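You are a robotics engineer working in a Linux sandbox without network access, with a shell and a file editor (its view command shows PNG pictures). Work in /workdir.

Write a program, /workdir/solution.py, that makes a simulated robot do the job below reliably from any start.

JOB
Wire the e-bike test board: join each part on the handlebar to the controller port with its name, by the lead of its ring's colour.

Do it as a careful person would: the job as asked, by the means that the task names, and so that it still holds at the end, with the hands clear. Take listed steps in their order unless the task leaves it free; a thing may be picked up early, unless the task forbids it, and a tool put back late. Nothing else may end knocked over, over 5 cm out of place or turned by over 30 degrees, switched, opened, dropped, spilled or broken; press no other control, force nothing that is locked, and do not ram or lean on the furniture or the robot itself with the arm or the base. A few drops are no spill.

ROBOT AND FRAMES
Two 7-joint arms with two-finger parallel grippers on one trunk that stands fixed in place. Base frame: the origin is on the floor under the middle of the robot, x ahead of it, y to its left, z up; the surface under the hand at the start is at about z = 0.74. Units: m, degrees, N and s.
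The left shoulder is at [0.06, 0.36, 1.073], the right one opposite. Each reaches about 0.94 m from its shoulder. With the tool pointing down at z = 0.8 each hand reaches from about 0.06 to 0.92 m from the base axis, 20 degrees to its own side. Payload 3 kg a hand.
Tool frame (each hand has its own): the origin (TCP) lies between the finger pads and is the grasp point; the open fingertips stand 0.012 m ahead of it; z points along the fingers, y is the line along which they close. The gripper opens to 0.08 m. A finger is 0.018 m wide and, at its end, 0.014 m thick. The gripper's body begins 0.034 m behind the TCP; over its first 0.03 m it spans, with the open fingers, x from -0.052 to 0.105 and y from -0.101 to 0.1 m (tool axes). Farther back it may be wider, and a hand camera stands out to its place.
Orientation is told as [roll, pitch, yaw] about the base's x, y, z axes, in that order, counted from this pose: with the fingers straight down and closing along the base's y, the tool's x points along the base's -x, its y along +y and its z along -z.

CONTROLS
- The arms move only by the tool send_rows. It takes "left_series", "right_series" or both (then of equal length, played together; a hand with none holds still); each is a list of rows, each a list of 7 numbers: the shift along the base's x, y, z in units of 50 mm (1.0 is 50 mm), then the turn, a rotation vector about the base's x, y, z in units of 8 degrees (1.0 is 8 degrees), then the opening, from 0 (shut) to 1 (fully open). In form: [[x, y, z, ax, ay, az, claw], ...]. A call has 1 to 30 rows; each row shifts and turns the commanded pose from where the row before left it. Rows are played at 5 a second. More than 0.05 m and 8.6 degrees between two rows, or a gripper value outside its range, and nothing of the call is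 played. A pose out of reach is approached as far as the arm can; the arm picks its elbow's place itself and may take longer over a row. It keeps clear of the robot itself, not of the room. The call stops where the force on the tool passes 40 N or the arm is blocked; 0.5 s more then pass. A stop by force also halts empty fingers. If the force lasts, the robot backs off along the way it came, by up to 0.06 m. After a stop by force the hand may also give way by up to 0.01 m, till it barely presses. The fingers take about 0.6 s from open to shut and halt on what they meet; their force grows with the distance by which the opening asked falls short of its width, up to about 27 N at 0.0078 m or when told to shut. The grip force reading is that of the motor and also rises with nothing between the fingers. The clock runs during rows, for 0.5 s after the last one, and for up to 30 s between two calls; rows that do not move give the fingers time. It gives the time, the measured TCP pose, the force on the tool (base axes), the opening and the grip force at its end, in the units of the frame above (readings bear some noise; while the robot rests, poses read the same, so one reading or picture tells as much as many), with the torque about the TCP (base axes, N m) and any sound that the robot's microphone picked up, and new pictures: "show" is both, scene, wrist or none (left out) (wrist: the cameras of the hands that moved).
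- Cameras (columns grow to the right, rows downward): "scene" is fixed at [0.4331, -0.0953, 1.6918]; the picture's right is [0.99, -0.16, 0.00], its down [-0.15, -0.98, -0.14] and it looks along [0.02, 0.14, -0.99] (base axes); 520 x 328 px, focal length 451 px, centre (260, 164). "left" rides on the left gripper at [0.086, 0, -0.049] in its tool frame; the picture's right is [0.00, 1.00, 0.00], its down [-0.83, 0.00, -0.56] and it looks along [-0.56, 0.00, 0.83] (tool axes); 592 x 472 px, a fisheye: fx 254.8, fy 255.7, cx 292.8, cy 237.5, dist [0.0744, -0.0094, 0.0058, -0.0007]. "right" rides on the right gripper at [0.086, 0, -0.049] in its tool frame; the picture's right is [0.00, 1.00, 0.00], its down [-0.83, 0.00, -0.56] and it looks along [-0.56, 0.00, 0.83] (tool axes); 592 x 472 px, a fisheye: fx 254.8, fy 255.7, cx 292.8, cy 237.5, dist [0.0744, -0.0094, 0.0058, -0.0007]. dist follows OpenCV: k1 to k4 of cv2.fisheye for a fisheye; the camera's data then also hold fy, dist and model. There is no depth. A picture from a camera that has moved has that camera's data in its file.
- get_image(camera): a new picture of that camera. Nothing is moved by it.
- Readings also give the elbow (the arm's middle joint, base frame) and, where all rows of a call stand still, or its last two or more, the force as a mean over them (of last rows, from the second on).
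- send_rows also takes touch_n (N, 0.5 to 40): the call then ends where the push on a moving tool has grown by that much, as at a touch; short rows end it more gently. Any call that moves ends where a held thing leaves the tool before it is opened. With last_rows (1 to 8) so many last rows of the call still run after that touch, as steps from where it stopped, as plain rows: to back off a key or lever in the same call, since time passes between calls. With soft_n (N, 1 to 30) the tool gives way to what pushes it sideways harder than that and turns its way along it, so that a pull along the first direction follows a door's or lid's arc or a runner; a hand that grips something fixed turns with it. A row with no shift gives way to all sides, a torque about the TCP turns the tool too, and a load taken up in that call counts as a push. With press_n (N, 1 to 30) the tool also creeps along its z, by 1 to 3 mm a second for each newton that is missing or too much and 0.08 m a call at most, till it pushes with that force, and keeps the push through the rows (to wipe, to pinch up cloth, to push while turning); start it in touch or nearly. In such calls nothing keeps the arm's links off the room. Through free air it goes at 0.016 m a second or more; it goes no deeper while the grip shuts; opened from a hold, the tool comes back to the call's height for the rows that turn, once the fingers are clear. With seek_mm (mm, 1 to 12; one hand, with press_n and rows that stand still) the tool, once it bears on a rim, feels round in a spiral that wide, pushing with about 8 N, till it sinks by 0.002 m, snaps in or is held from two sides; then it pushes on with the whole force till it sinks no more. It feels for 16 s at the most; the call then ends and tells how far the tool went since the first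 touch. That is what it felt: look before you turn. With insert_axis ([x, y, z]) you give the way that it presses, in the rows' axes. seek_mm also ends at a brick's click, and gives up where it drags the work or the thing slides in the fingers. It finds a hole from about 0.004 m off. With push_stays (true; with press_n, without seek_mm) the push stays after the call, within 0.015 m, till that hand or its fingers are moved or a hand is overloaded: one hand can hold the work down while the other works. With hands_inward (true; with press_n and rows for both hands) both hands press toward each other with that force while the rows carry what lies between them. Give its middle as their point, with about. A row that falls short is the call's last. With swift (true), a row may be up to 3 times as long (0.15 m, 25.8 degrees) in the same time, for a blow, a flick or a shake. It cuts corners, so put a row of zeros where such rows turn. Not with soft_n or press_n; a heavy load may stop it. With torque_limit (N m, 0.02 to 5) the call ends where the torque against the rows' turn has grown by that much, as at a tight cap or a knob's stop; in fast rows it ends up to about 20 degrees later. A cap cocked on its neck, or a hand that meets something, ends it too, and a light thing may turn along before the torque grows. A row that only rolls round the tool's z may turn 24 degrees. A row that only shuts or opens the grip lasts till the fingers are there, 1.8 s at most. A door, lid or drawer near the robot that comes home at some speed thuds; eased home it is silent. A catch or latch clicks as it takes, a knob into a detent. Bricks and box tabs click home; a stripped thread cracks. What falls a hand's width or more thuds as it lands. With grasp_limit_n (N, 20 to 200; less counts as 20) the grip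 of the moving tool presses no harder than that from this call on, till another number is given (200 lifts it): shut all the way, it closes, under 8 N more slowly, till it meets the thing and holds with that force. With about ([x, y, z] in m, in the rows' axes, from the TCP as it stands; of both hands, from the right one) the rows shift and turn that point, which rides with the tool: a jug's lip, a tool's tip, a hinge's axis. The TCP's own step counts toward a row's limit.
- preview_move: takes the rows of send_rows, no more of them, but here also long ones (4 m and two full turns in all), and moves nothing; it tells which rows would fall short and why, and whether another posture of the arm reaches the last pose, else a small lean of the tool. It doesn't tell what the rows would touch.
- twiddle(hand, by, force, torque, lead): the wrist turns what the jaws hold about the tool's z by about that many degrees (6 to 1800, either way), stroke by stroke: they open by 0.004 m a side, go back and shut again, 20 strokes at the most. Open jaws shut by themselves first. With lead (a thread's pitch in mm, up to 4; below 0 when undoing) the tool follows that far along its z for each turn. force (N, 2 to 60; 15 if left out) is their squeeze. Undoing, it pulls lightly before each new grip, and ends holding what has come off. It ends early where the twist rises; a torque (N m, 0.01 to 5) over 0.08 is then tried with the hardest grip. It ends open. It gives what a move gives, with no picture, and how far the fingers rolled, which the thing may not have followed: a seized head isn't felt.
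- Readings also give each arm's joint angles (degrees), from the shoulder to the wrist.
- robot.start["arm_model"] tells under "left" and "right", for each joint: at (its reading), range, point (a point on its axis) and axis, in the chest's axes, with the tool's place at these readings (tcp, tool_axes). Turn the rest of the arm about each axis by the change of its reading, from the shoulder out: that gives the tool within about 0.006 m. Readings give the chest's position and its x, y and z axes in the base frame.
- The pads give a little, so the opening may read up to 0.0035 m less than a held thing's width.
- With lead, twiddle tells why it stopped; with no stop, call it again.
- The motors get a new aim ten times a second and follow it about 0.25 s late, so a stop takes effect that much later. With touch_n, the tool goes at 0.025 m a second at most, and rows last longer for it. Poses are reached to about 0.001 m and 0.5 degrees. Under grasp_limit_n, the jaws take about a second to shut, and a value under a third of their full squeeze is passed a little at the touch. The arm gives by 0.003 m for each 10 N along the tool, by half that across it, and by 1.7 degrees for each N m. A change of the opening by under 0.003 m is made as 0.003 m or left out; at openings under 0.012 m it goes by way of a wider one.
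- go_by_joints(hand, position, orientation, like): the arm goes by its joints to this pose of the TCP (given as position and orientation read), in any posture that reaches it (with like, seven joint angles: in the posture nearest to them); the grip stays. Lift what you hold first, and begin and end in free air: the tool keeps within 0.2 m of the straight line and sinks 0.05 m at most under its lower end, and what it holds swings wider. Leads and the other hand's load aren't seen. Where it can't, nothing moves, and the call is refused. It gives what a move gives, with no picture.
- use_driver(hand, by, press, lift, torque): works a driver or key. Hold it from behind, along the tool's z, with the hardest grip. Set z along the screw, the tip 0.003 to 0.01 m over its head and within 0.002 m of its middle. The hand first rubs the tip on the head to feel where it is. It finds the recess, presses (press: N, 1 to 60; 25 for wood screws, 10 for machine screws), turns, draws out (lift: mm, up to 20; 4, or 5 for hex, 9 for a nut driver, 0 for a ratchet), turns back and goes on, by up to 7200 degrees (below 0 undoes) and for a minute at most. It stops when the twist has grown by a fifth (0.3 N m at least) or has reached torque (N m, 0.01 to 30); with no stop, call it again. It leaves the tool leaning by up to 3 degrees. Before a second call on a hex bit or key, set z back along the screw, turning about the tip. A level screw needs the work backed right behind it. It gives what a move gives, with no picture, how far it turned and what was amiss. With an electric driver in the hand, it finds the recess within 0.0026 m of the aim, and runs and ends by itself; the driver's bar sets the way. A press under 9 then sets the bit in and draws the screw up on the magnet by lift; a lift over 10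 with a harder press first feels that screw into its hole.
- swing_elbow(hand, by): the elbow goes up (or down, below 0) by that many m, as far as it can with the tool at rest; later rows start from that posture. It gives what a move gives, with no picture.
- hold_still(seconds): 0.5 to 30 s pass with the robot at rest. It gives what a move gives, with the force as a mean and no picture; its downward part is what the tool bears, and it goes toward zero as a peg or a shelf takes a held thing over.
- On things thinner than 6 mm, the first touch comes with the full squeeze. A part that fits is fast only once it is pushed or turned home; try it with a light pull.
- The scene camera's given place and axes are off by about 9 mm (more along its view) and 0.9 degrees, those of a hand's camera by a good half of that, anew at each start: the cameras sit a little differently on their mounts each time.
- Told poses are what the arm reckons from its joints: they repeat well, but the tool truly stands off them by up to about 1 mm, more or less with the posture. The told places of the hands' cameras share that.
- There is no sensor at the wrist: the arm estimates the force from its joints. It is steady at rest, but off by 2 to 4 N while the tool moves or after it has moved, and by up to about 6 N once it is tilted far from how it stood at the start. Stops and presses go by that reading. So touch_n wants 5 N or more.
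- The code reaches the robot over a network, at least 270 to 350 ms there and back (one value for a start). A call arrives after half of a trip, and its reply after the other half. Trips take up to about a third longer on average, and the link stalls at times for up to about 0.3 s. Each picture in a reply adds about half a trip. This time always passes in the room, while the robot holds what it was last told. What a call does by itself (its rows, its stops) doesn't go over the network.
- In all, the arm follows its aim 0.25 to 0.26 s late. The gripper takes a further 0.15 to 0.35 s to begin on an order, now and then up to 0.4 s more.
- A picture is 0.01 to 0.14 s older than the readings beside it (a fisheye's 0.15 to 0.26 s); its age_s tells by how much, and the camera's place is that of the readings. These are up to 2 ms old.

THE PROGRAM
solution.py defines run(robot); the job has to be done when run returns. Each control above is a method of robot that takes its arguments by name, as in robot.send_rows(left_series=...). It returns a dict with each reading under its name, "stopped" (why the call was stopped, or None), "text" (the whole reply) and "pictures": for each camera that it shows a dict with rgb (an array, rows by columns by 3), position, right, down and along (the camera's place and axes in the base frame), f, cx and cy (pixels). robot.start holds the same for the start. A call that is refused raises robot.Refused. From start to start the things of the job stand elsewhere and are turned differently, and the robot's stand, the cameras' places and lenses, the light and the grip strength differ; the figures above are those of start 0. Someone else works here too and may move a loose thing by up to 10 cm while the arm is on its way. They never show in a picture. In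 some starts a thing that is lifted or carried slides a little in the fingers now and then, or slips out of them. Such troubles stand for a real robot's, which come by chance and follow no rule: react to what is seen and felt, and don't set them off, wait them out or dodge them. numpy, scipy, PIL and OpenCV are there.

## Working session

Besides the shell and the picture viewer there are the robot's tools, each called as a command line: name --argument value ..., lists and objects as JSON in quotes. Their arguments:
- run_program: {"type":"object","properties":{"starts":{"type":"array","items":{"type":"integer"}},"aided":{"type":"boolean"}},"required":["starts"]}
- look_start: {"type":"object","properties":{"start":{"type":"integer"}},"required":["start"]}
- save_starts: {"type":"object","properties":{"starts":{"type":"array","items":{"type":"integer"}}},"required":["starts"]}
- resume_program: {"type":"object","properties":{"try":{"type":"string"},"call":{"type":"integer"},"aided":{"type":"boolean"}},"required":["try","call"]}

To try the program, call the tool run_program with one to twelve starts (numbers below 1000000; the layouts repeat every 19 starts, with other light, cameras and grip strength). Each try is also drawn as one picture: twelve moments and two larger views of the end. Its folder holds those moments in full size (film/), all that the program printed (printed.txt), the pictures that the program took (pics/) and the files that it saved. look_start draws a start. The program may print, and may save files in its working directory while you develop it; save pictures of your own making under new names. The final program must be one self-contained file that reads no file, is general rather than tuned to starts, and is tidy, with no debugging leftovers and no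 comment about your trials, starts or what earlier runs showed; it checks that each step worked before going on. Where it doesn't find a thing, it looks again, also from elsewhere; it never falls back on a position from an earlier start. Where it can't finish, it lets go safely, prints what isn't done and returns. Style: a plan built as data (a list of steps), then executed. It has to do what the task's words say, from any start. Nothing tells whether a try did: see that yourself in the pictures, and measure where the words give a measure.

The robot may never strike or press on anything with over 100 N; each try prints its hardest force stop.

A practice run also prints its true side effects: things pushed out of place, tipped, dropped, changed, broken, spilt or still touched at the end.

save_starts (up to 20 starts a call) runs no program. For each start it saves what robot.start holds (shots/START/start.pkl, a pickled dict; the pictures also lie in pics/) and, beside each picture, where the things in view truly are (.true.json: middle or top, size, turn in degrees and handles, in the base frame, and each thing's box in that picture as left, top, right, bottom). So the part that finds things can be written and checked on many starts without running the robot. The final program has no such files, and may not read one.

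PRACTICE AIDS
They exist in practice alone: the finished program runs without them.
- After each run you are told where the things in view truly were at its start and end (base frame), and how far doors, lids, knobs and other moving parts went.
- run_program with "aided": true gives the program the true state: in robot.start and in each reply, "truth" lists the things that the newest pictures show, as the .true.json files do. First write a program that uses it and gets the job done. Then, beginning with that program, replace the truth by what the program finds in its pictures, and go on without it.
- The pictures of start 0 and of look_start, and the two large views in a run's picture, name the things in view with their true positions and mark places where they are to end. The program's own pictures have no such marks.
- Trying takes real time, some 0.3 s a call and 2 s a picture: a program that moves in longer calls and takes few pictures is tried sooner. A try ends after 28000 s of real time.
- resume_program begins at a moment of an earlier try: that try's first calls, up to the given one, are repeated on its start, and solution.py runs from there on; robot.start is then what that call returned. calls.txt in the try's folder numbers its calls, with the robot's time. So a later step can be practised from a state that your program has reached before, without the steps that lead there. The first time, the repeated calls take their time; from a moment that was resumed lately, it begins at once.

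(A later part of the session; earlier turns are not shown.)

```bash
cd /workdir; cat src/p4_leads.py src/p5_grasp.py
```

```text
# ------------------------------------------------------------------------------------------------ leads

BODY_HALF, BODY_RADIUS, BOOT_LENGTH, PIN_LENGTH = 0.014, 0.0065, 0.010, 0.010


def box_corners(low, high):
    return np.array([[x, y, z] for x in (low[0], high[0]) for y in (low[1], high[1]) for z in (low[2], high[2])])


def finger_boxes(width):
    """The pads and the fingers behind them, as (low, high) corners in the tool frame."""
    inner = width / 2
    right = [((-0.009, inner, -0.012), (0.009, inner + 0.014, 0.012)),
             ((-0.010, inner + 0.004, -0.022), (0.010, inner + 0.021, -0.012)),
             ((-0.011, inner + 0.008, -0.036), (0.011, inner + 0.027, -0.022))]
    return right + [((low[0], -high[1], low[2]), (high[0], -low[1], high[2])) for low, high in right]


class Look(View):
    """A hand camera's view with its pixels sorted: the leads' colours, black, and what the hand itself hides."""

    def __init__(self, picture, frame, mount, palette, tcp, axes, width):
        super().__init__(picture, frame, mount)
        self.covers, self.black = palette.classify(self.rgb)
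        self.coloured = np.sum(self.covers, 0)
        hidden = (ndimage.maximum_filter(self.rgb.max(2), 9) < 14).astype(np.uint8)
        palm = [((-0.03, y, -0.07), (0.03, y + 0.02, -0.033)) for y in np.arange(-0.11, 0.1, 0.02)]
        for box in finger_boxes(width) + palm:
            outline = cv2.convexHull(self.project(tcp + box_corners(*box) @ axes.T).round().astype(np.int32))
            cv2.fillConvexPoly(hidden, outline, 1)
        self.hidden = hidden.astype(bool)


@dataclass
class Plug:
    lead: int
    centre: np.ndarray
    heading: float
    pitch: float = 0.0
    score: float = 0.0

    @property
    def axis(self):
        return direction(self.heading, self.pitch)

    def section(self, *rings):
        """Points on circles round the axis, each given as (distance ahead of the centre, radius)."""
        side = direction(self.heading + 90)
        angles = np.arange(12)[:, None] * (math.pi / 6)
        circle = np.cos(angles) * side + np.sin(angles) * np.cross(self.axis, side)
        return np.vstack([self.centre + ahead * self.axis + radius * circle for ahead, radius in rings])

    def body(self):
        return self.section((-BODY_HALF, BODY_RADIUS + 0.0003), (BODY_HALF, BODY_RADIUS + 0.0003))

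    def boot(self):
        return self.section((-BODY_HALF, 0.005), (-BODY_HALF - BOOT_LENGTH, 0.003))

    def surface(self, cable=0.0):
        """Points all over the pin, the body, the boot and a length of cable."""
        profile = [(-0.024 - cable, 0.0025), (-0.024, 0.003), (-0.0141, 0.005), (-0.014, BODY_RADIUS),
                   (0.014, BODY_RADIUS), (0.0141, 0.0027), (0.024, 0.0027)]
        places = np.arange(profile[0][0], 0.0241, 0.002)
        return self.section(*zip(places, np.interp(places, *zip(*profile))))

    def cable(self):
        return self.section((-BODY_HALF - BOOT_LENGTH, 0.0026), (-BODY_HALF - BOOT_LENGTH - 0.016, 0.0055))


def outline_distance(corners, pixels):
    """How far pixels lie outside (above zero) the convex outline of some corners."""
    hull = cv2.convexHull(corners.astype(np.float32), returnPoints=False)[:, 0]
    edges = corners[np.roll(hull, -1)] - corners[hull]
    normals = np.c_[edges[:, 1], -edges[:, 0]] / np.maximum(np.linalg.norm(edges, axis=1), 1e-9)[:, None]
    return (normals @ pixels.T - (normals * corners[hull]).sum(1)[:, None]).max(0)


class Patch:
    """The pixels of one look round a plug, for comparing them with its silhouette."""

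    def __init__(self, look, plug, margin):
        self.look = look
        self.scale = look.focal[0] / np.linalg.norm(plug.centre - look.position)
        reach = BODY_HALF + BOOT_LENGTH
        corners = look.project(plug.section((-reach, BODY_RADIUS), (reach, BODY_RADIUS)))
        low = np.maximum(corners.min(0) - margin * self.scale, 0).astype(int)
        high = np.minimum(corners.max(0) + margin * self.scale, look.black.shape[::-1]).astype(int)
        stride = max(1, round(self.scale * 0.0006))
        pixels = np.mgrid[low[0]:max(low[0], high[0]):stride, low[1]:max(low[1], high[1]):stride].reshape(2, -1).T
        pixels = pixels[outline_distance(corners, pixels) < margin * self.scale]
        at = (pixels[:, 1], pixels[:, 0])
        self.pixels, self.cover, self.black = pixels.astype(float), look.covers[plug.lead][at], look.black[at]
        self.weight = (1 - look.coloured[at] + self.cover) * np.maximum(~look.hidden[at], self.cover)
        self.softness = 0.45 + 0.00015 * self.scale
        self.unit = stride / (self.scale * 0.001)

    def silhouettes(self, plug):
        """How much of each pixel the body, the boot and the first bit of cable cover."""
        body, boot, cable = (0.5 - 0.5 * np.tanh(outline_distance(self.look.project(part), self.pixels) / (2 * self.softness))
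                             for part in (plug.body(), plug.boot(), plug.cable()))
        if plug.axis @ (plug.centre - BODY_HALF * plug.axis - self.look.position) > 0:
            return body * (1 - boot) * (1 - cable), boot * (1 - cable), cable
        return body, boot * (1 - body), cable * (1 - boot) * (1 - body)

    def residuals(self, plug):
        body, boot, cable = self.silhouettes(plug)
        colour = body + cable * self.cover - self.cover
        return (np.stack([colour, 0.8 * boot * (1 - self.black)]) * self.weight * math.sqrt(self.unit)).ravel()

    def evidence(self, plug):
        """Sums of (agreement, area) for the body being coloured, its surroundings not, and the boot being black."""
        body, boot, cable = self.silhouettes(plug)
        near = abs(outline_distance(self.look.project(plug.body()), self.pixels) / self.scale - 0.004) < 0.0018
        areas = np.stack([body > 0.7, near & (boot + cable < 0.15), boot > 0.6]) * self.weight * self.unit ** 2
        return np.c_[(areas * [self.cover, 1 - self.cover, self.black]).sum(1), areas.sum(1)]


def fit_plug(looks, start, spread=(0.01, 0.01, 0.01, 30.0, 15.0), margin=0.006):
    """Refine a plug's pose on its silhouettes.

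    `spread` tells how far the pose may plausibly be from `start`: along the plug, sideways, up, in heading and pitch.
    """
    patches = [patch for patch in (Patch(look, start, margin) for look in looks) if len(patch.pixels) > 30]
    if not patches:
        return Plug(start.lead, start.centre, start.heading, start.pitch)
    side = direction(start.heading + 90)
    basis = np.array([start.axis, side, np.cross(start.axis, side)])
    steps = np.array([0.001, 0.001, 0.001, 3.0, 3.0])

    def posed(x):
        x = x * steps
        return Plug(start.lead, start.centre + x[:3] @ basis, start.heading + x[3], start.pitch + x[4])

    def residuals(x):
        return np.concatenate([patch.residuals(posed(x)) for patch in patches] + [1.5 * x * steps / spread])

    x, now, damping = np.zeros(5), residuals(np.zeros(5)), 1.0
    for _ in range(14):
        slope = np.stack([(residuals(x + 0.15 * nudge) - now) / 0.15 for nudge in np.eye(5)], 1)
        change = -np.linalg.solve(slope.T @ slope + damping * np.eye(5), slope.T @ now)
        tries = [(residuals(x + stride * change), stride) for stride in (1.0, 2.5)]
        after, stride = min(tries, key=lambda t: t[0] @ t[0])
        if after @ after < now @ now:
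            x, now = x + stride * change, after
        else:
            damping *= 8
        if np.abs(change).max() < 0.03:
            break
    plug = posed(x)
    plug.score = plug_score(patches, plug)
    return plug


def plug_score(patches, plug):
    """Near 1 where the pictures show a plug in this pose; a bare cable stays under about 0.5."""
    agreement, area = sum(patch.evidence(plug) for patch in patches).T
    body, around, _ = agreement / (area + 5.0)
    return body + around - 1 - 0.5 * (area[2] - agreement[2]) / (area[2] + 5.0)


def carve(looks, lead_count):
    """For each lead the points that all looks agree to be of its colour, and how thick it appears there."""
    step = 0.003
    voxels = np.mgrid[-0.33:0.5:step, -0.29:0.048:step, 0.002:0.125:step].reshape(3, -1).T.astype(np.float32)
    possible = np.full(len(voxels), 2 ** lead_count - 1, np.uint8)
    sightings = []
    for look in looks:
        masks = [(cover > 0.5).astype(np.uint8) for cover in look.covers]
        seen = sum(cv2.dilate(mask, np.ones((3, 3))) << lead for lead, mask in enumerate(masks))
        allowed = np.where(look.hidden | (look.coloured > 0.5), 255, seen).astype(np.uint8)
        pixels = look.project(voxels).round().astype(np.int32) + 1
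        at = (pixels[:, 1].clip(0, seen.shape[0] + 1), pixels[:, 0].clip(0, seen.shape[1] + 1))
        possible &= np.pad(allowed, 1, constant_values=255)[at]
        keep = possible > 0
        voxels, possible = voxels[keep], possible[keep]
        sightings.append((look, masks, np.pad(seen, 1)))
    clouds = []
    for lead in range(lead_count):
        points = voxels[possible >> lead & 1 > 0]
        votes, radii = np.zeros(len(points)), np.zeros(len(points))
        for look, masks, seen in sightings:
            pixels = look.project(points).round().astype(np.int32) + 1
            at = (pixels[:, 1].clip(0, seen.shape[0] - 1), pixels[:, 0].clip(0, seen.shape[1] - 1))
            votes += seen[at] >> lead & 1
            depth = np.pad(cv2.distanceTransform(masks[lead], cv2.DIST_L2, 5), 1)[at]
            radii += depth * np.linalg.norm(points - look.position, axis=1) / look.focal[0]
        sure = votes >= np.where((points[:, 2] > 0.016) & (radii < 0.0045 * votes), len(looks), len(looks) - 1)
        sure &= (points[:, 1] < 0.02) | (points[:, 2] < RINGS[0, 2] - 0.014)
        clouds.append((points[sure].astype(float), radii[sure] / votes[sure]))
    return clouds


def find_plugs(looks, lead, points, radii, wanted):
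    """Up to `wanted` plugs of a lead, found by fitting the thickest places of its cloud."""
    plugs, open_ = [], radii > 0.0038
    for _ in range(wanted + 3):
        if len(plugs) == wanted or not open_.any():
            break
        peak = points[np.argmax(radii * open_)]
        lump = open_ & (np.linalg.norm(points - peak, axis=1) < 0.026)
        open_ &= ~lump
        weights = (radii[lump] - 0.0035) ** 2
        centre = np.average(points[lump], 0, weights)
        patches = [Patch(look, Plug(lead, centre, 0.0), 0.02) for look in looks]
        patches = [patch for patch in patches if len(patch.pixels)]
        guesses = [Plug(lead, centre, heading, pitch) for heading in range(-180, 180, 20)
                   for pitch in ((0,) if centre[2] < 0.022 else (0, -45))]
        guess = max(guesses, key=lambda plug: plug_score(patches, plug))
        fits = [fit_plug(looks, plug) for plug in (guess, Plug(lead, centre, guess.heading + 180, -guess.pitch))]
        plug = fit_plug(looks, max(fits, key=lambda plug: plug.score))
        if plug.score > 0.5 and all(np.linalg.norm(plug.centre - other.centre) > 0.012 for other in plugs):
            plug.heading = wrap(plug.heading)
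            if abs(plug.pitch) < 6 and abs(plug.centre[2] - BODY_RADIUS) < 0.003:
                plug.centre[2], plug.pitch = BODY_RADIUS, 0.0
            plugs.append(plug)
    return plugs


# ----------------------------------------------------------------------------------------------- grasps

TABLE_FRONT, TABLE_LEFT = -0.215, -0.245
CABLE_THICKNESS = 0.005
FIXTURES = ([((-0.243, -0.006, -0.01), (0.243, 0.11, 0.012)),       # base plate
             ((-0.105, 0.0, 0.0), (0.105, 0.05, 0.066)),            # controller
             ((-0.24, 0.062, 0.08), (0.24, 0.09, 0.11)),            # handlebar
             ((-0.22, 0.068, 0.11), (0.27, 0.11, 0.172))]           # what stands on the parts
            + [((u - 0.01, 0.06, 0.0), (u + 0.01, 0.09, 0.115)) for u in (-0.135, 0.135)]
            + [((u - 0.029, 0.052, 0.075), (u + 0.029, 0.1, 0.162)) for u in RINGS[:, 0]])
HAND_BOXES = [((-0.024, -0.104, -0.06), (0.024, 0.1, -0.034)),      # palm
              ((-0.03, -0.104, -0.1), (0.03, 0.1, -0.06)),
              ((-0.052, -0.018, -0.084), (-0.03, 0.018, -0.046)),   # boss in front
              ((0.03, -0.02, -0.085), (0.112, 0.02, -0.064)),       # camera
              ((0.08, -0.02, -0.064), (0.102, 0.02, -0.051)),
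              ((-0.055, -0.055, -0.2), (0.055, 0.055, -0.1))]       # wrist


def box_surface(boxes, step=0.009):
    """Points spread over the faces of boxes."""
    points = []
    for low, high in boxes:
        ticks = [np.linspace(a, b, math.ceil((b - a) / step) + 1) for a, b in zip(low, high)]
        grid = np.stack(np.meshgrid(*ticks), -1).reshape(-1, 3)
        points.append(grid[((grid == low) | (grid == high)).any(1)])
    return np.vstack(points)


def box_distance(points, boxes):
    """Each point's distance to the nearest box; below zero inside one."""
    nearest = np.full(len(points), np.inf)
    for low, high in boxes:
        beyond = np.maximum(low - points, points - high)
        nearest = np.minimum(nearest, np.linalg.norm(beyond.clip(0), axis=1) + beyond.max(1).clip(None, 0))
    return nearest


HAND_POINTS = box_surface(HAND_BOXES[:-1]), box_surface(HAND_BOXES[-1:], 0.03)


def hand_fits(pose, opening, fixtures):
    """Whether the hand keeps off the table and the fixtures in this pose and while it comes down to it."""
    axes = tool_axes(*pose[3:])
    body = pose[:3] + np.vstack(HAND_POINTS) @ axes.T
    fingers = pose[:3] + box_surface(finger_boxes(opening)) @ axes.T
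    over_table = (body[:, 1] > TABLE_FRONT - 0.01) & (body[:, 0] > TABLE_LEFT - 0.01)
    if (body[over_table, 2] < 0.012).any():
        return False
    columns = [((*low[:2], -1.0), high) for low, high in fixtures]
    body = body[(body[:, 1] > -0.05) & (body[:, 2] < 0.18)]
    return (box_distance(body, columns) > 0.003).all() and (box_distance(fingers, columns) > 0.0005).all()


@dataclass
class Grasp:
    plug: Plug
    pose: np.ndarray
    opening: float
    cost: float
    square: bool


@dataclass
class Scene:
    """What a survey showed: for each lead its cloud of points and its loose plugs."""
    clouds: list
    plugs: list
    fixtures: list = field(default_factory=lambda: list(FIXTURES))

    def without(self, leads):
        return Scene([cloud[:0] if lead in leads else cloud for lead, cloud in enumerate(self.clouds)],
                     [[] if lead in leads else plugs for lead, plugs in enumerate(self.plugs)], self.fixtures)

    def is_right_end(self, plug):
        others = [other for other in self.plugs[plug.lead] if other is not plug]
        return plug.centre[0] > others[0].centre[0] if others else abs(wrap(plug.heading)) < 90

    def clutter(self, plug):
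        """Points of the other plugs and of the other cables round a plug."""
        solids = [other.surface() for plugs in self.plugs for other in plugs if other is not plug]
        cables = [cloud for lead, cloud in enumerate(self.clouds) if lead != plug.lead]
        return [points[np.linalg.norm(points - plug.centre, axis=1) < 0.16]
                for points in (np.vstack(solids + [np.zeros((0, 3))]), np.vstack(cables))]


def crowding(pose, opening, solids, cables):
    """The cost of what lies where the hand comes down: up to 4 for a cable that may be caught, 10 for a plug."""
    flat = tool_axes(pose[3], 0.0)
    sin = math.sin(math.radians(pose[4]))

    def under(points, centre, half_length, half_width, floor):
        local = (points - pose[:3]) @ flat
        return ((abs(local[:, 0] - centre) < half_length) & (abs(local[:, 1]) < half_width) & (points[:, 2] > floor)).sum()

    tips = pose[2] - tip_depth(pose[4])
    floor = tips + 0.003 if tips > CABLE_THICKNESS else -1.0
    cost = 10.0 * min(1.0, under(solids, -0.012 * sin, 0.0095, opening / 2 + 0.014, -1.0) / 3)
    cost += min(2.0, 0.02 * under(cables, -0.012 * sin, 0.0095, opening / 2 + 0.014, floor))
    cost += min(2.0, 0.1 * under(cables, -0.012 * sin, 0.0095, opening / 2 + 0.002, floor))
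    cost += 0.002 * under(cables, 0.04 * sin, 0.03, 0.1, pose[2] + 0.025)
    return cost + 0.002 * under(cables, 0.09, 0.04, 0.02, pose[2] + 0.05 - 0.1 * sin)


def tip_depth(lean):
    """How far the lowest edge of the fingertips is below the TCP."""
    return 0.012 * math.cos(math.radians(lean)) + 0.009 * abs(math.sin(math.radians(lean)))


def grasp_pose(plug, heading, lean, ahead=0.0, aside=0.0, above=0.0008):
    """The tool pose whose fingertips end just above the underside of the plug."""
    centre = plug.centre + ahead * plug.axis + aside * direction(plug.heading + 90)
    underside = max(centre[2] - BODY_RADIUS, 0.0) if centre[2] > -0.01 else centre[2] - BODY_RADIUS
    return np.r_[centre[:2], underside + tip_depth(lean) + above, heading, lean]


def best_grasp(grasps, scene, arm):
    """The cheapest of some grasps that the arm reaches and the hand has room for."""
    for grasp in sorted(grasps, key=lambda g: g.cost):
        grasp.pose[3] = arm.nearest_heading(grasp.pose)
        if arm.reaches(grasp.pose) and hand_fits(grasp.pose, grasp.opening, scene.fixtures):
            return grasp
    return None


def square_grasp(plug, tilt, scene, arm):
    """A grasp across the plug's body that leaves its pin free, with the hand leaning by `tilt` against it."""
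    clutter, grasps = scene.clutter(plug), []
    for ahead in (-0.006, -0.009, -0.012, -0.004):
        for opening, aside in ((0.022, 0.0), (0.018, 0.0), (0.02, 0.0015), (0.02, -0.0015)):
            pose = grasp_pose(plug, plug.heading, tilt + plug.pitch, ahead, aside)
            cost = crowding(pose, opening, *clutter) + 60 * abs(ahead + 0.006) + 50 * (0.022 - opening + abs(aside))
            grasps.append(Grasp(plug, pose, opening, cost, square=True))
    return best_grasp(grasps, scene, arm)


def any_grasp(plug, scene, arm):
    """A grasp from any side, maybe above a neighbouring cable, good enough for moving the plug to a better place."""
    clutter, grasps, surface = scene.clutter(plug), [], plug.surface(cable=0.02)
    skews = (0, 20, -20, 35, -35, 48, -48, 60, -60)
    postures = [(lean, 0.0008) for lean in (-20, 0, 15, 28)] + [(0, CABLE_THICKNESS + 0.0007)]
    offsets = ((0, 0), (0.005, 0), (-0.005, 0), (0, 0.003), (0, -0.003))
    for skew, flip, (lean, above), (ahead, aside) in itertools.product(skews, (0, 180), postures, offsets):
        pose = grasp_pose(plug, plug.heading + skew + flip, lean, ahead, aside, above)
        shift = 0.008 * math.sin(math.radians(lean))
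        pose[:3] -= shift * direction(pose[3])
        local = (surface - pose[:3]) @ tool_axes(pose[3], 0.0)
        opening = 2 * abs(local[abs(local[:, 0] + shift) < 0.0115, 1]).max() + 0.005
        cost = (crowding(pose, opening, *clutter) + (skew / 45) ** 2 + abs(lean - 10) / 60 + flip / 900
                + 60 * abs(ahead) + 100 * abs(aside) + 50 * above)
        if opening < FULL_OPENING:
            grasps.append(Grasp(plug, pose, opening, cost, square=False))
    return best_grasp(grasps, scene, arm)


def choose_grasp(scene, lead, tilt, arm):
    """The best way to take a loose plug of a lead: rather the right one than the left, and rather squarely."""
    grasps = []
    for plug in scene.plugs[lead]:
        options = [square_grasp(plug, tilt, scene, arm)]
        if options[0] is None or options[0].cost > 1.5:
            options.append(any_grasp(plug, scene, arm))
        for grasp in filter(None, options):
            grasp.cost += (0.0 if grasp.square else 1.2) + (0.0 if scene.is_right_end(plug) else 5.0)
            grasps.append(grasp)
    return min(grasps, key=lambda grasp: grasp.cost, default=None)


@dataclass
class Hold:
    """How a plug sits in the fingers: how far its centre is ahead of and below the TCP, and the hand's lean on it."""
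    lead: int
    ahead: float
    below: float
    tilt: float

    @classmethod
    def of(cls, plug, pose):
        offset = plug.centre - pose[:3]
        return cls(plug.lead, offset @ direction(pose[3], plug.pitch), offset @ direction(pose[3], plug.pitch - 90),
                   pose[4] - plug.pitch)

    def offset(self, heading, pitch):
        return self.ahead * direction(heading, pitch) + self.below * direction(heading, pitch - 90)

    def plug(self, pose):
        """Where the plug is when the tool has this pose."""
        pitch = pose[4] - self.tilt
        return Plug(self.lead, pose[:3] + self.offset(pose[3], pitch), pose[3], pitch)

    def pose(self, centre, heading):
        """The tool pose that puts the plug there, level."""
        return np.r_[centre - self.offset(heading, 0.0), heading, self.tilt]
```

```bash
cd /workdir; cat src/dev_rec.py tl.py st3.py hd.py xb.sh src/x_ins.py edit.py; ls runs
```

```text
import pickle as _pickle, traceback as _tb, time as _time, dataclasses as _dc
_NOTES = []; _R = [None]
def _plain(x):
    if isinstance(x, Step): return (x.action.__name__, x.arguments, x.lead)
    if isinstance(x, Frame): return (x.origin.copy(), x.yaw)
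    if _dc.is_dataclass(x): return {k: _plain(v) for k, v in vars(x).items()}
    if isinstance(x, (list, tuple)): return [_plain(v) for v in x]
    if isinstance(x, np.ndarray): return x.copy()
    return x
def note(*a): _NOTES.append((len(_R[0].calls), *_plain(a)))
class _Rec:
    def __init__(s, robot):
        s._r = robot; s.start = dict(robot.start); s.Refused = robot.Refused; s.calls = []
        s.start.setdefault('arm_model', {'left': {'point': [[0.06, 0.36, 0]]}, 'right': {'point': [[0.06, -0.36, 0]]}})
    def __getattr__(s, name):
        f = getattr(s._r, name)
        def call(**kw):
            import inspect
            where = [fr.function for fr in inspect.stack(0)[1:7]]
            r = f(**kw)
            s.calls.append((name, kw, dict(r), where))
            return r
        return call
_real_run = run
def run(robot):
    rec = _R[0] = _Rec(robot); t0 = _time.time()
    try:
        _real_run(rec)
    except Exception:
        print(_tb.format_exc()[-400:])
    finally:
        print('real s', round(_time.time() - t0), 'cpu', round(_time.process_time()), 'sim', max([c[2].get('t', 0) for c in rec.calls] + [0]))
        _pickle.dump((rec.start, rec.calls, _NOTES), open('rec.pkl', 'wb'))
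from dev import *
import numpy as np
exec(src('p1_base'))
np.set_printoptions(suppress=True,precision=1,linewidth=220)
names=['orange','yellow','green','blue','red']
def I(v): return '('+','.join(f'{x:.0f}' for x in v)+')'
def F(v): return '('+','.join(f'{x:.1f}' for x in v)+')'
def pose(p): return I(np.r_[p[:3]*1e3,p[3:]])
def timeline(run,verbose=0,lo=0,hi=10**9):
    st,calls,notes=load(run)
    fr=[n for n in notes if n[1]=='scene']; f=Frame(*fr[-1][3]) if fr else Frame()
    def truth(i,lead,near=None):
        for c in calls[:i][::-1]:
            if c[0]=='get_image' and 'truth' in c[2]:
                t=true_plugs(c[2]['truth'],f,names[lead])
                if near is None: return t
                return min(t,key=lambda t:np.linalg.norm(t[0]-near)) if t else None
        return [] if near is None else None
    def tp(t): return I(np.r_[t[0]*1e3,wrap(t[1]),t[2]]) if t else '-'
    def pl(p): return I(np.r_[p['centre']*1e3,wrap(p['heading']),p['pitch']])+f"{p['score']:.2f}"
    def T(i): return next((c[2]['t'] for c in calls[:i][::-1] if 't' in c[2]),0)
    lead=None; seats=[]; done=0
    for n in notes+[(len(calls),'end')]:
        i,k=n[:2]
        for j in range(done,i):
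            name,kw,r,where=calls[j]
            if not lo<=j<=hi: continue
            odd=name=='send_rows' and 'press_n' not in kw and (r.get('stopped') or 'heard' in r['text'])
            if name=='send_rows' and 'right_series' in kw and (odd or verbose):
                o=r['right_orientation']; heard=[l for l in r['text'].split('\n') if l.startswith('heard')]
                print(f"    #{j} t{r['t']:.0f} {'/'.join(w for w in where[1:4] if w not in('move','run','execute'))} {pose(np.r_[f.from_base(r['right_position']),wrap(o[2]-f.yaw),-o[1],o[0]])} F{I(np.array(r['right_ft_force'])@f.axes)} w{r['right_gripper_width']*1e3:.1f} {(r['stopped'] or '').split(':',1)[-1][:45]} {heard or ''}")
            elif name=='get_image' and verbose and lead is not None and 'truth' in r: print(f'    #{j} {kw["camera"]}',*[tp(t) for t in truth(j+1,lead)])
        done=i
        if k=='step': lead=n[2][2]
        if not lo<=i<=hi: seats=[]; continue
        if k=='step':
            if n[2][0] in('take',) or verbose: print(f'#{i} t{T(i):.0f}',n[2][0],n[2][1],names[lead] if lead is not None else '')
        elif k=='seat':
            if (n[4] and (n[6]<0.25 or abs(n[5][1])>0.006)) or (not n[4] and n[6]>0.3): seats.append(f"{n[3]}{'*' if n[4] else '?'}{n[5][1]*1e3:.1f}/{n[6]:.2f}")
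        elif k=='scene':
            ps=n[2]['plugs']; print(f'  #{i} sv',''.join(str(len(p)) for p in ps),' '.join(seats),end=' '); seats=[]
            loose=lambda ts:[t for t in ts if np.linalg.norm(MARKS-0.014*N-t[0],axis=1).min()>0.004]
            print(*(['found',*[pl(p) for p in ps[lead]],'true',*[tp(t) for t in loose(truth(i,lead))]] if lead is not None else []))
        elif k=='hover':
            g=n[2]; print(f"  #{i} hover {'sq' if g['square'] else 'pinch'} {pose(g['pose'])} o{g['opening']*1e3:.0f} c{g['cost']:.1f} fit {pl(n[3])} true {tp(truth(i,lead,g['plug']['centre']))}")
        elif k=='hold':
            h,p,q=n[2:5]; t=truth(i,lead,p[:3]); rel=lambda c:F(np.array([c[0]-p[0],c[1]-p[1],p[2]-c[2]])*1e3)
            print(f"  #{i} hold ({h['ahead']*1e3:.1f},{h['below']*1e3:.1f},p{p[4]-h['tilt']:.0f}) "+(f" true {rel(t[0])} p{t[2]:.0f}" if t else ''))
        elif k=='seek':
            s,near,end,want,text=n[2:7]; print(f"  #{i} seek {s} end-want {F((end-want)[:3]*1e3)} {'SNAP' if 'snap' in text else 'NO'} {T(i)-T(i-1):.0f}s")
        elif k=='column':
            if abs(n[3])>1e-6: print(f'  column {n[3]*1e3:.0f}')
        elif k=='touch': print(f'  t{n[2]}',end='')
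        elif k!='end': print('  ',k,*n[2:])
if __name__=='__main__': timeline(sys.argv[1],*map(int,sys.argv[2:]))
from tl import *
rows=[]
for run in sys.argv[1:]:
    run=run.replace('runs/','')
    st,calls,notes=load(run)
    fr=[n for n in notes if n[1]=='scene']; f=Frame(*fr[-1][3]); lead=None; first=True; cur=[]
    for n in notes:
        i,k=n[:2]
        if k=='step': lead=n[2][2]; first=True
        if k=='hold':
            h,p,q=n[2:5]; c=calls[i-1][2]
            ts=true_plugs(c['truth'],f,names[lead]); t=min(ts,key=lambda t:np.linalg.norm(t[0]-p[:3]))
            d=np.array([t[0][0]-p[0],t[0][1]-p[1]-h['ahead'],p[2]-t[0][2]-h['below']])*1e3; i0=i
        if k=='touch': touch=n[2]; it=i
        if k=='seek':
            if first: cur.append((i0,n[2],*d,t[2],touch,i-it,'snap' in n[6],*((n[4]-n[5])[:3]*1e3)))
            first=False
    cur=np.array(cur); ok=cur[cur[:,8]>0]; off=np.median(ok[:,9:],0); base=np.median(cur[:,2:5],0)
    bad=cur[(cur[:,8]==0)|(abs(cur[:,5])>3.5)|(abs(cur[:,2:5]-base).max(1)>2.2)]
    print(run[4:],'off',F(off),'base',F(base),'touch',' '.join(f'{x:.1f}' for x in cur[:,6]))
    for b in bad: print(f'     #{b[0]:.0f} s{b[1]:.0f} hold {F(b[2:5]-base)} p{b[5]:.0f} t{b[6]} calls{b[7]:.0f} {"OK" if b[8] else "FAIL"} end {F(b[9:]-off)}')
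from tl import *
import glob
G={}; exec(src('p1_base','p2_board','p3_read','p4_leads','p5_grasp'),G)
def collect(runs):
    out=[]
    for run in runs:
        run=run.replace('runs/','')
        st,calls,notes=load(run)
        fr=[n for n in notes if n[1]=='scene']; f=G['Frame'](*fr[-1][3]); m=fr[-1][4]
        pics=[c[2]['pictures']['right'] for c in calls if c[0]=='get_image' and 'read_names' in c[3]]
        pal=G['Palette']([G['View'](p,f,m) for p in pics])
        lead=None
        for n in notes:
            i,k=n[:2]
            if k=='step': lead=n[2][2]; sock=n[2][1][0] if n[2][1] else None
            if k=='hold':
                h,p=n[2:4]; c=calls[i-1][2]
                r=next(c2[2] for c2 in calls[:i][::-1] if 't' in c2[2])
                ts=true_plugs(c['truth'],f,names[lead]); t=min(ts,key=lambda t:np.linalg.norm(t[0]-p[:3]))
                out.append(dict(run=run,i=i,lead=lead,socket=sock,hold=h,pose=p,true=t,pic=dict(c['pictures']['right'],read=r),frame=(f.origin,f.yaw),mount=m,pal=vars(pal)))
    return out
def look(d,G=G):
    pal=G['Palette'].__new__(G['Palette']); vars(pal).update(d['pal'])
    return look_of(G,d['pic'],G['Frame'](*d['frame']),d['mount'],pal)
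if __name__=='__main__':
    D=collect(sorted(glob.glob('runs/017_*')+glob.glob('runs/027_*'))); pickle.dump(D,open('holds.pkl','wb')); print(len(D))
python build.py "$@" && sed -i 's/model = robot.start\["arm_model"\]\[side\]/model = {"point": [[0.06, -0.36, 0]]}/' solution.py

def note(*a): pass
def run(robot):
    b = Bench(robot); arm = b.arm; f = arm.frame = Frame((0.57165, 0.05588, 0.73953), -45.0); arm.opening = 0.0
    hold = Hold(0, 0.0059, 0.0085, 20.0); socket = 1
    axis = (f.axes @ N).tolist()
    home = hold.pose(SEATS[socket] + (0.001, 0, 0.002), FACING)
    def go(tag, rows, **kw):
        arm.reply = robot.send_rows(right_series=rows, **kw)
        print(tag, ((arm.pose - home)[:3] * 1e3).round(1), arm.pose[3:].round(1), np.round(np.array(arm.reply['right_ft_force']) @ f.axes), [l[:150] for l in arm.reply['text'].split('\n') if not l.startswith(('left', 'right_', 'chest', 'right joints'))])
    arm.move(shifted(home, -0.014 * N), speed=0.03)
    go('rest', arm.rest(2))
    go('p10', arm.rest(10), press_n=10, insert_axis=axis)
    go('p24', arm.rest(6), press_n=24, insert_axis=axis)
    go('rest', arm.rest(2))
    arm.opening = 0.02
    go('open', arm.rest(3))
    go('rest', arm.rest(2))
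def sub(path,*pairs):
    s=open(path).read()
    for a,b in pairs:
        assert s.count(a)==1,(s.count(a),a)
        s=s.replace(a,b)
    open(path,'w').write(s)
def between(path,a,b,new):
    s=open(path).read(); assert s.count(a)==1,(s.count(a),a); i=s.index(a); j=s.index(b,i+1) if b else len(s)
    open(path,'w').write(s[:i]+new+s[j:])
002_start0
003_start0
004_start0
005_start0
006_start0
007_start0
007_start1
007_start10
007_start11
007_start2
007_start3
007_start4
007_start5
007_start6
007_start7
007_start8
007_start9
008_start0
008_start10
008_start3
008_start4
009_start0
010_start0
011_start0
011_start10
011_start3
011_start4
012_start0
013_start0
013_start1
013_start14
013_start3
014_start14
015_start14
016_start0
017_start0
017_start1
017_start2
017_start5
017_start6
017_start7
017_start8
017_start9
018_start9
019_start9
020_start9
021_start9
022_start9
023_start9
024_start2
025_start2
026_start2
027_start102
027_start105
027_start106
027_start107
027_start108
027_start109
027_start110
027_start111
027_start112
027_start113
027_start98
027_start99
```

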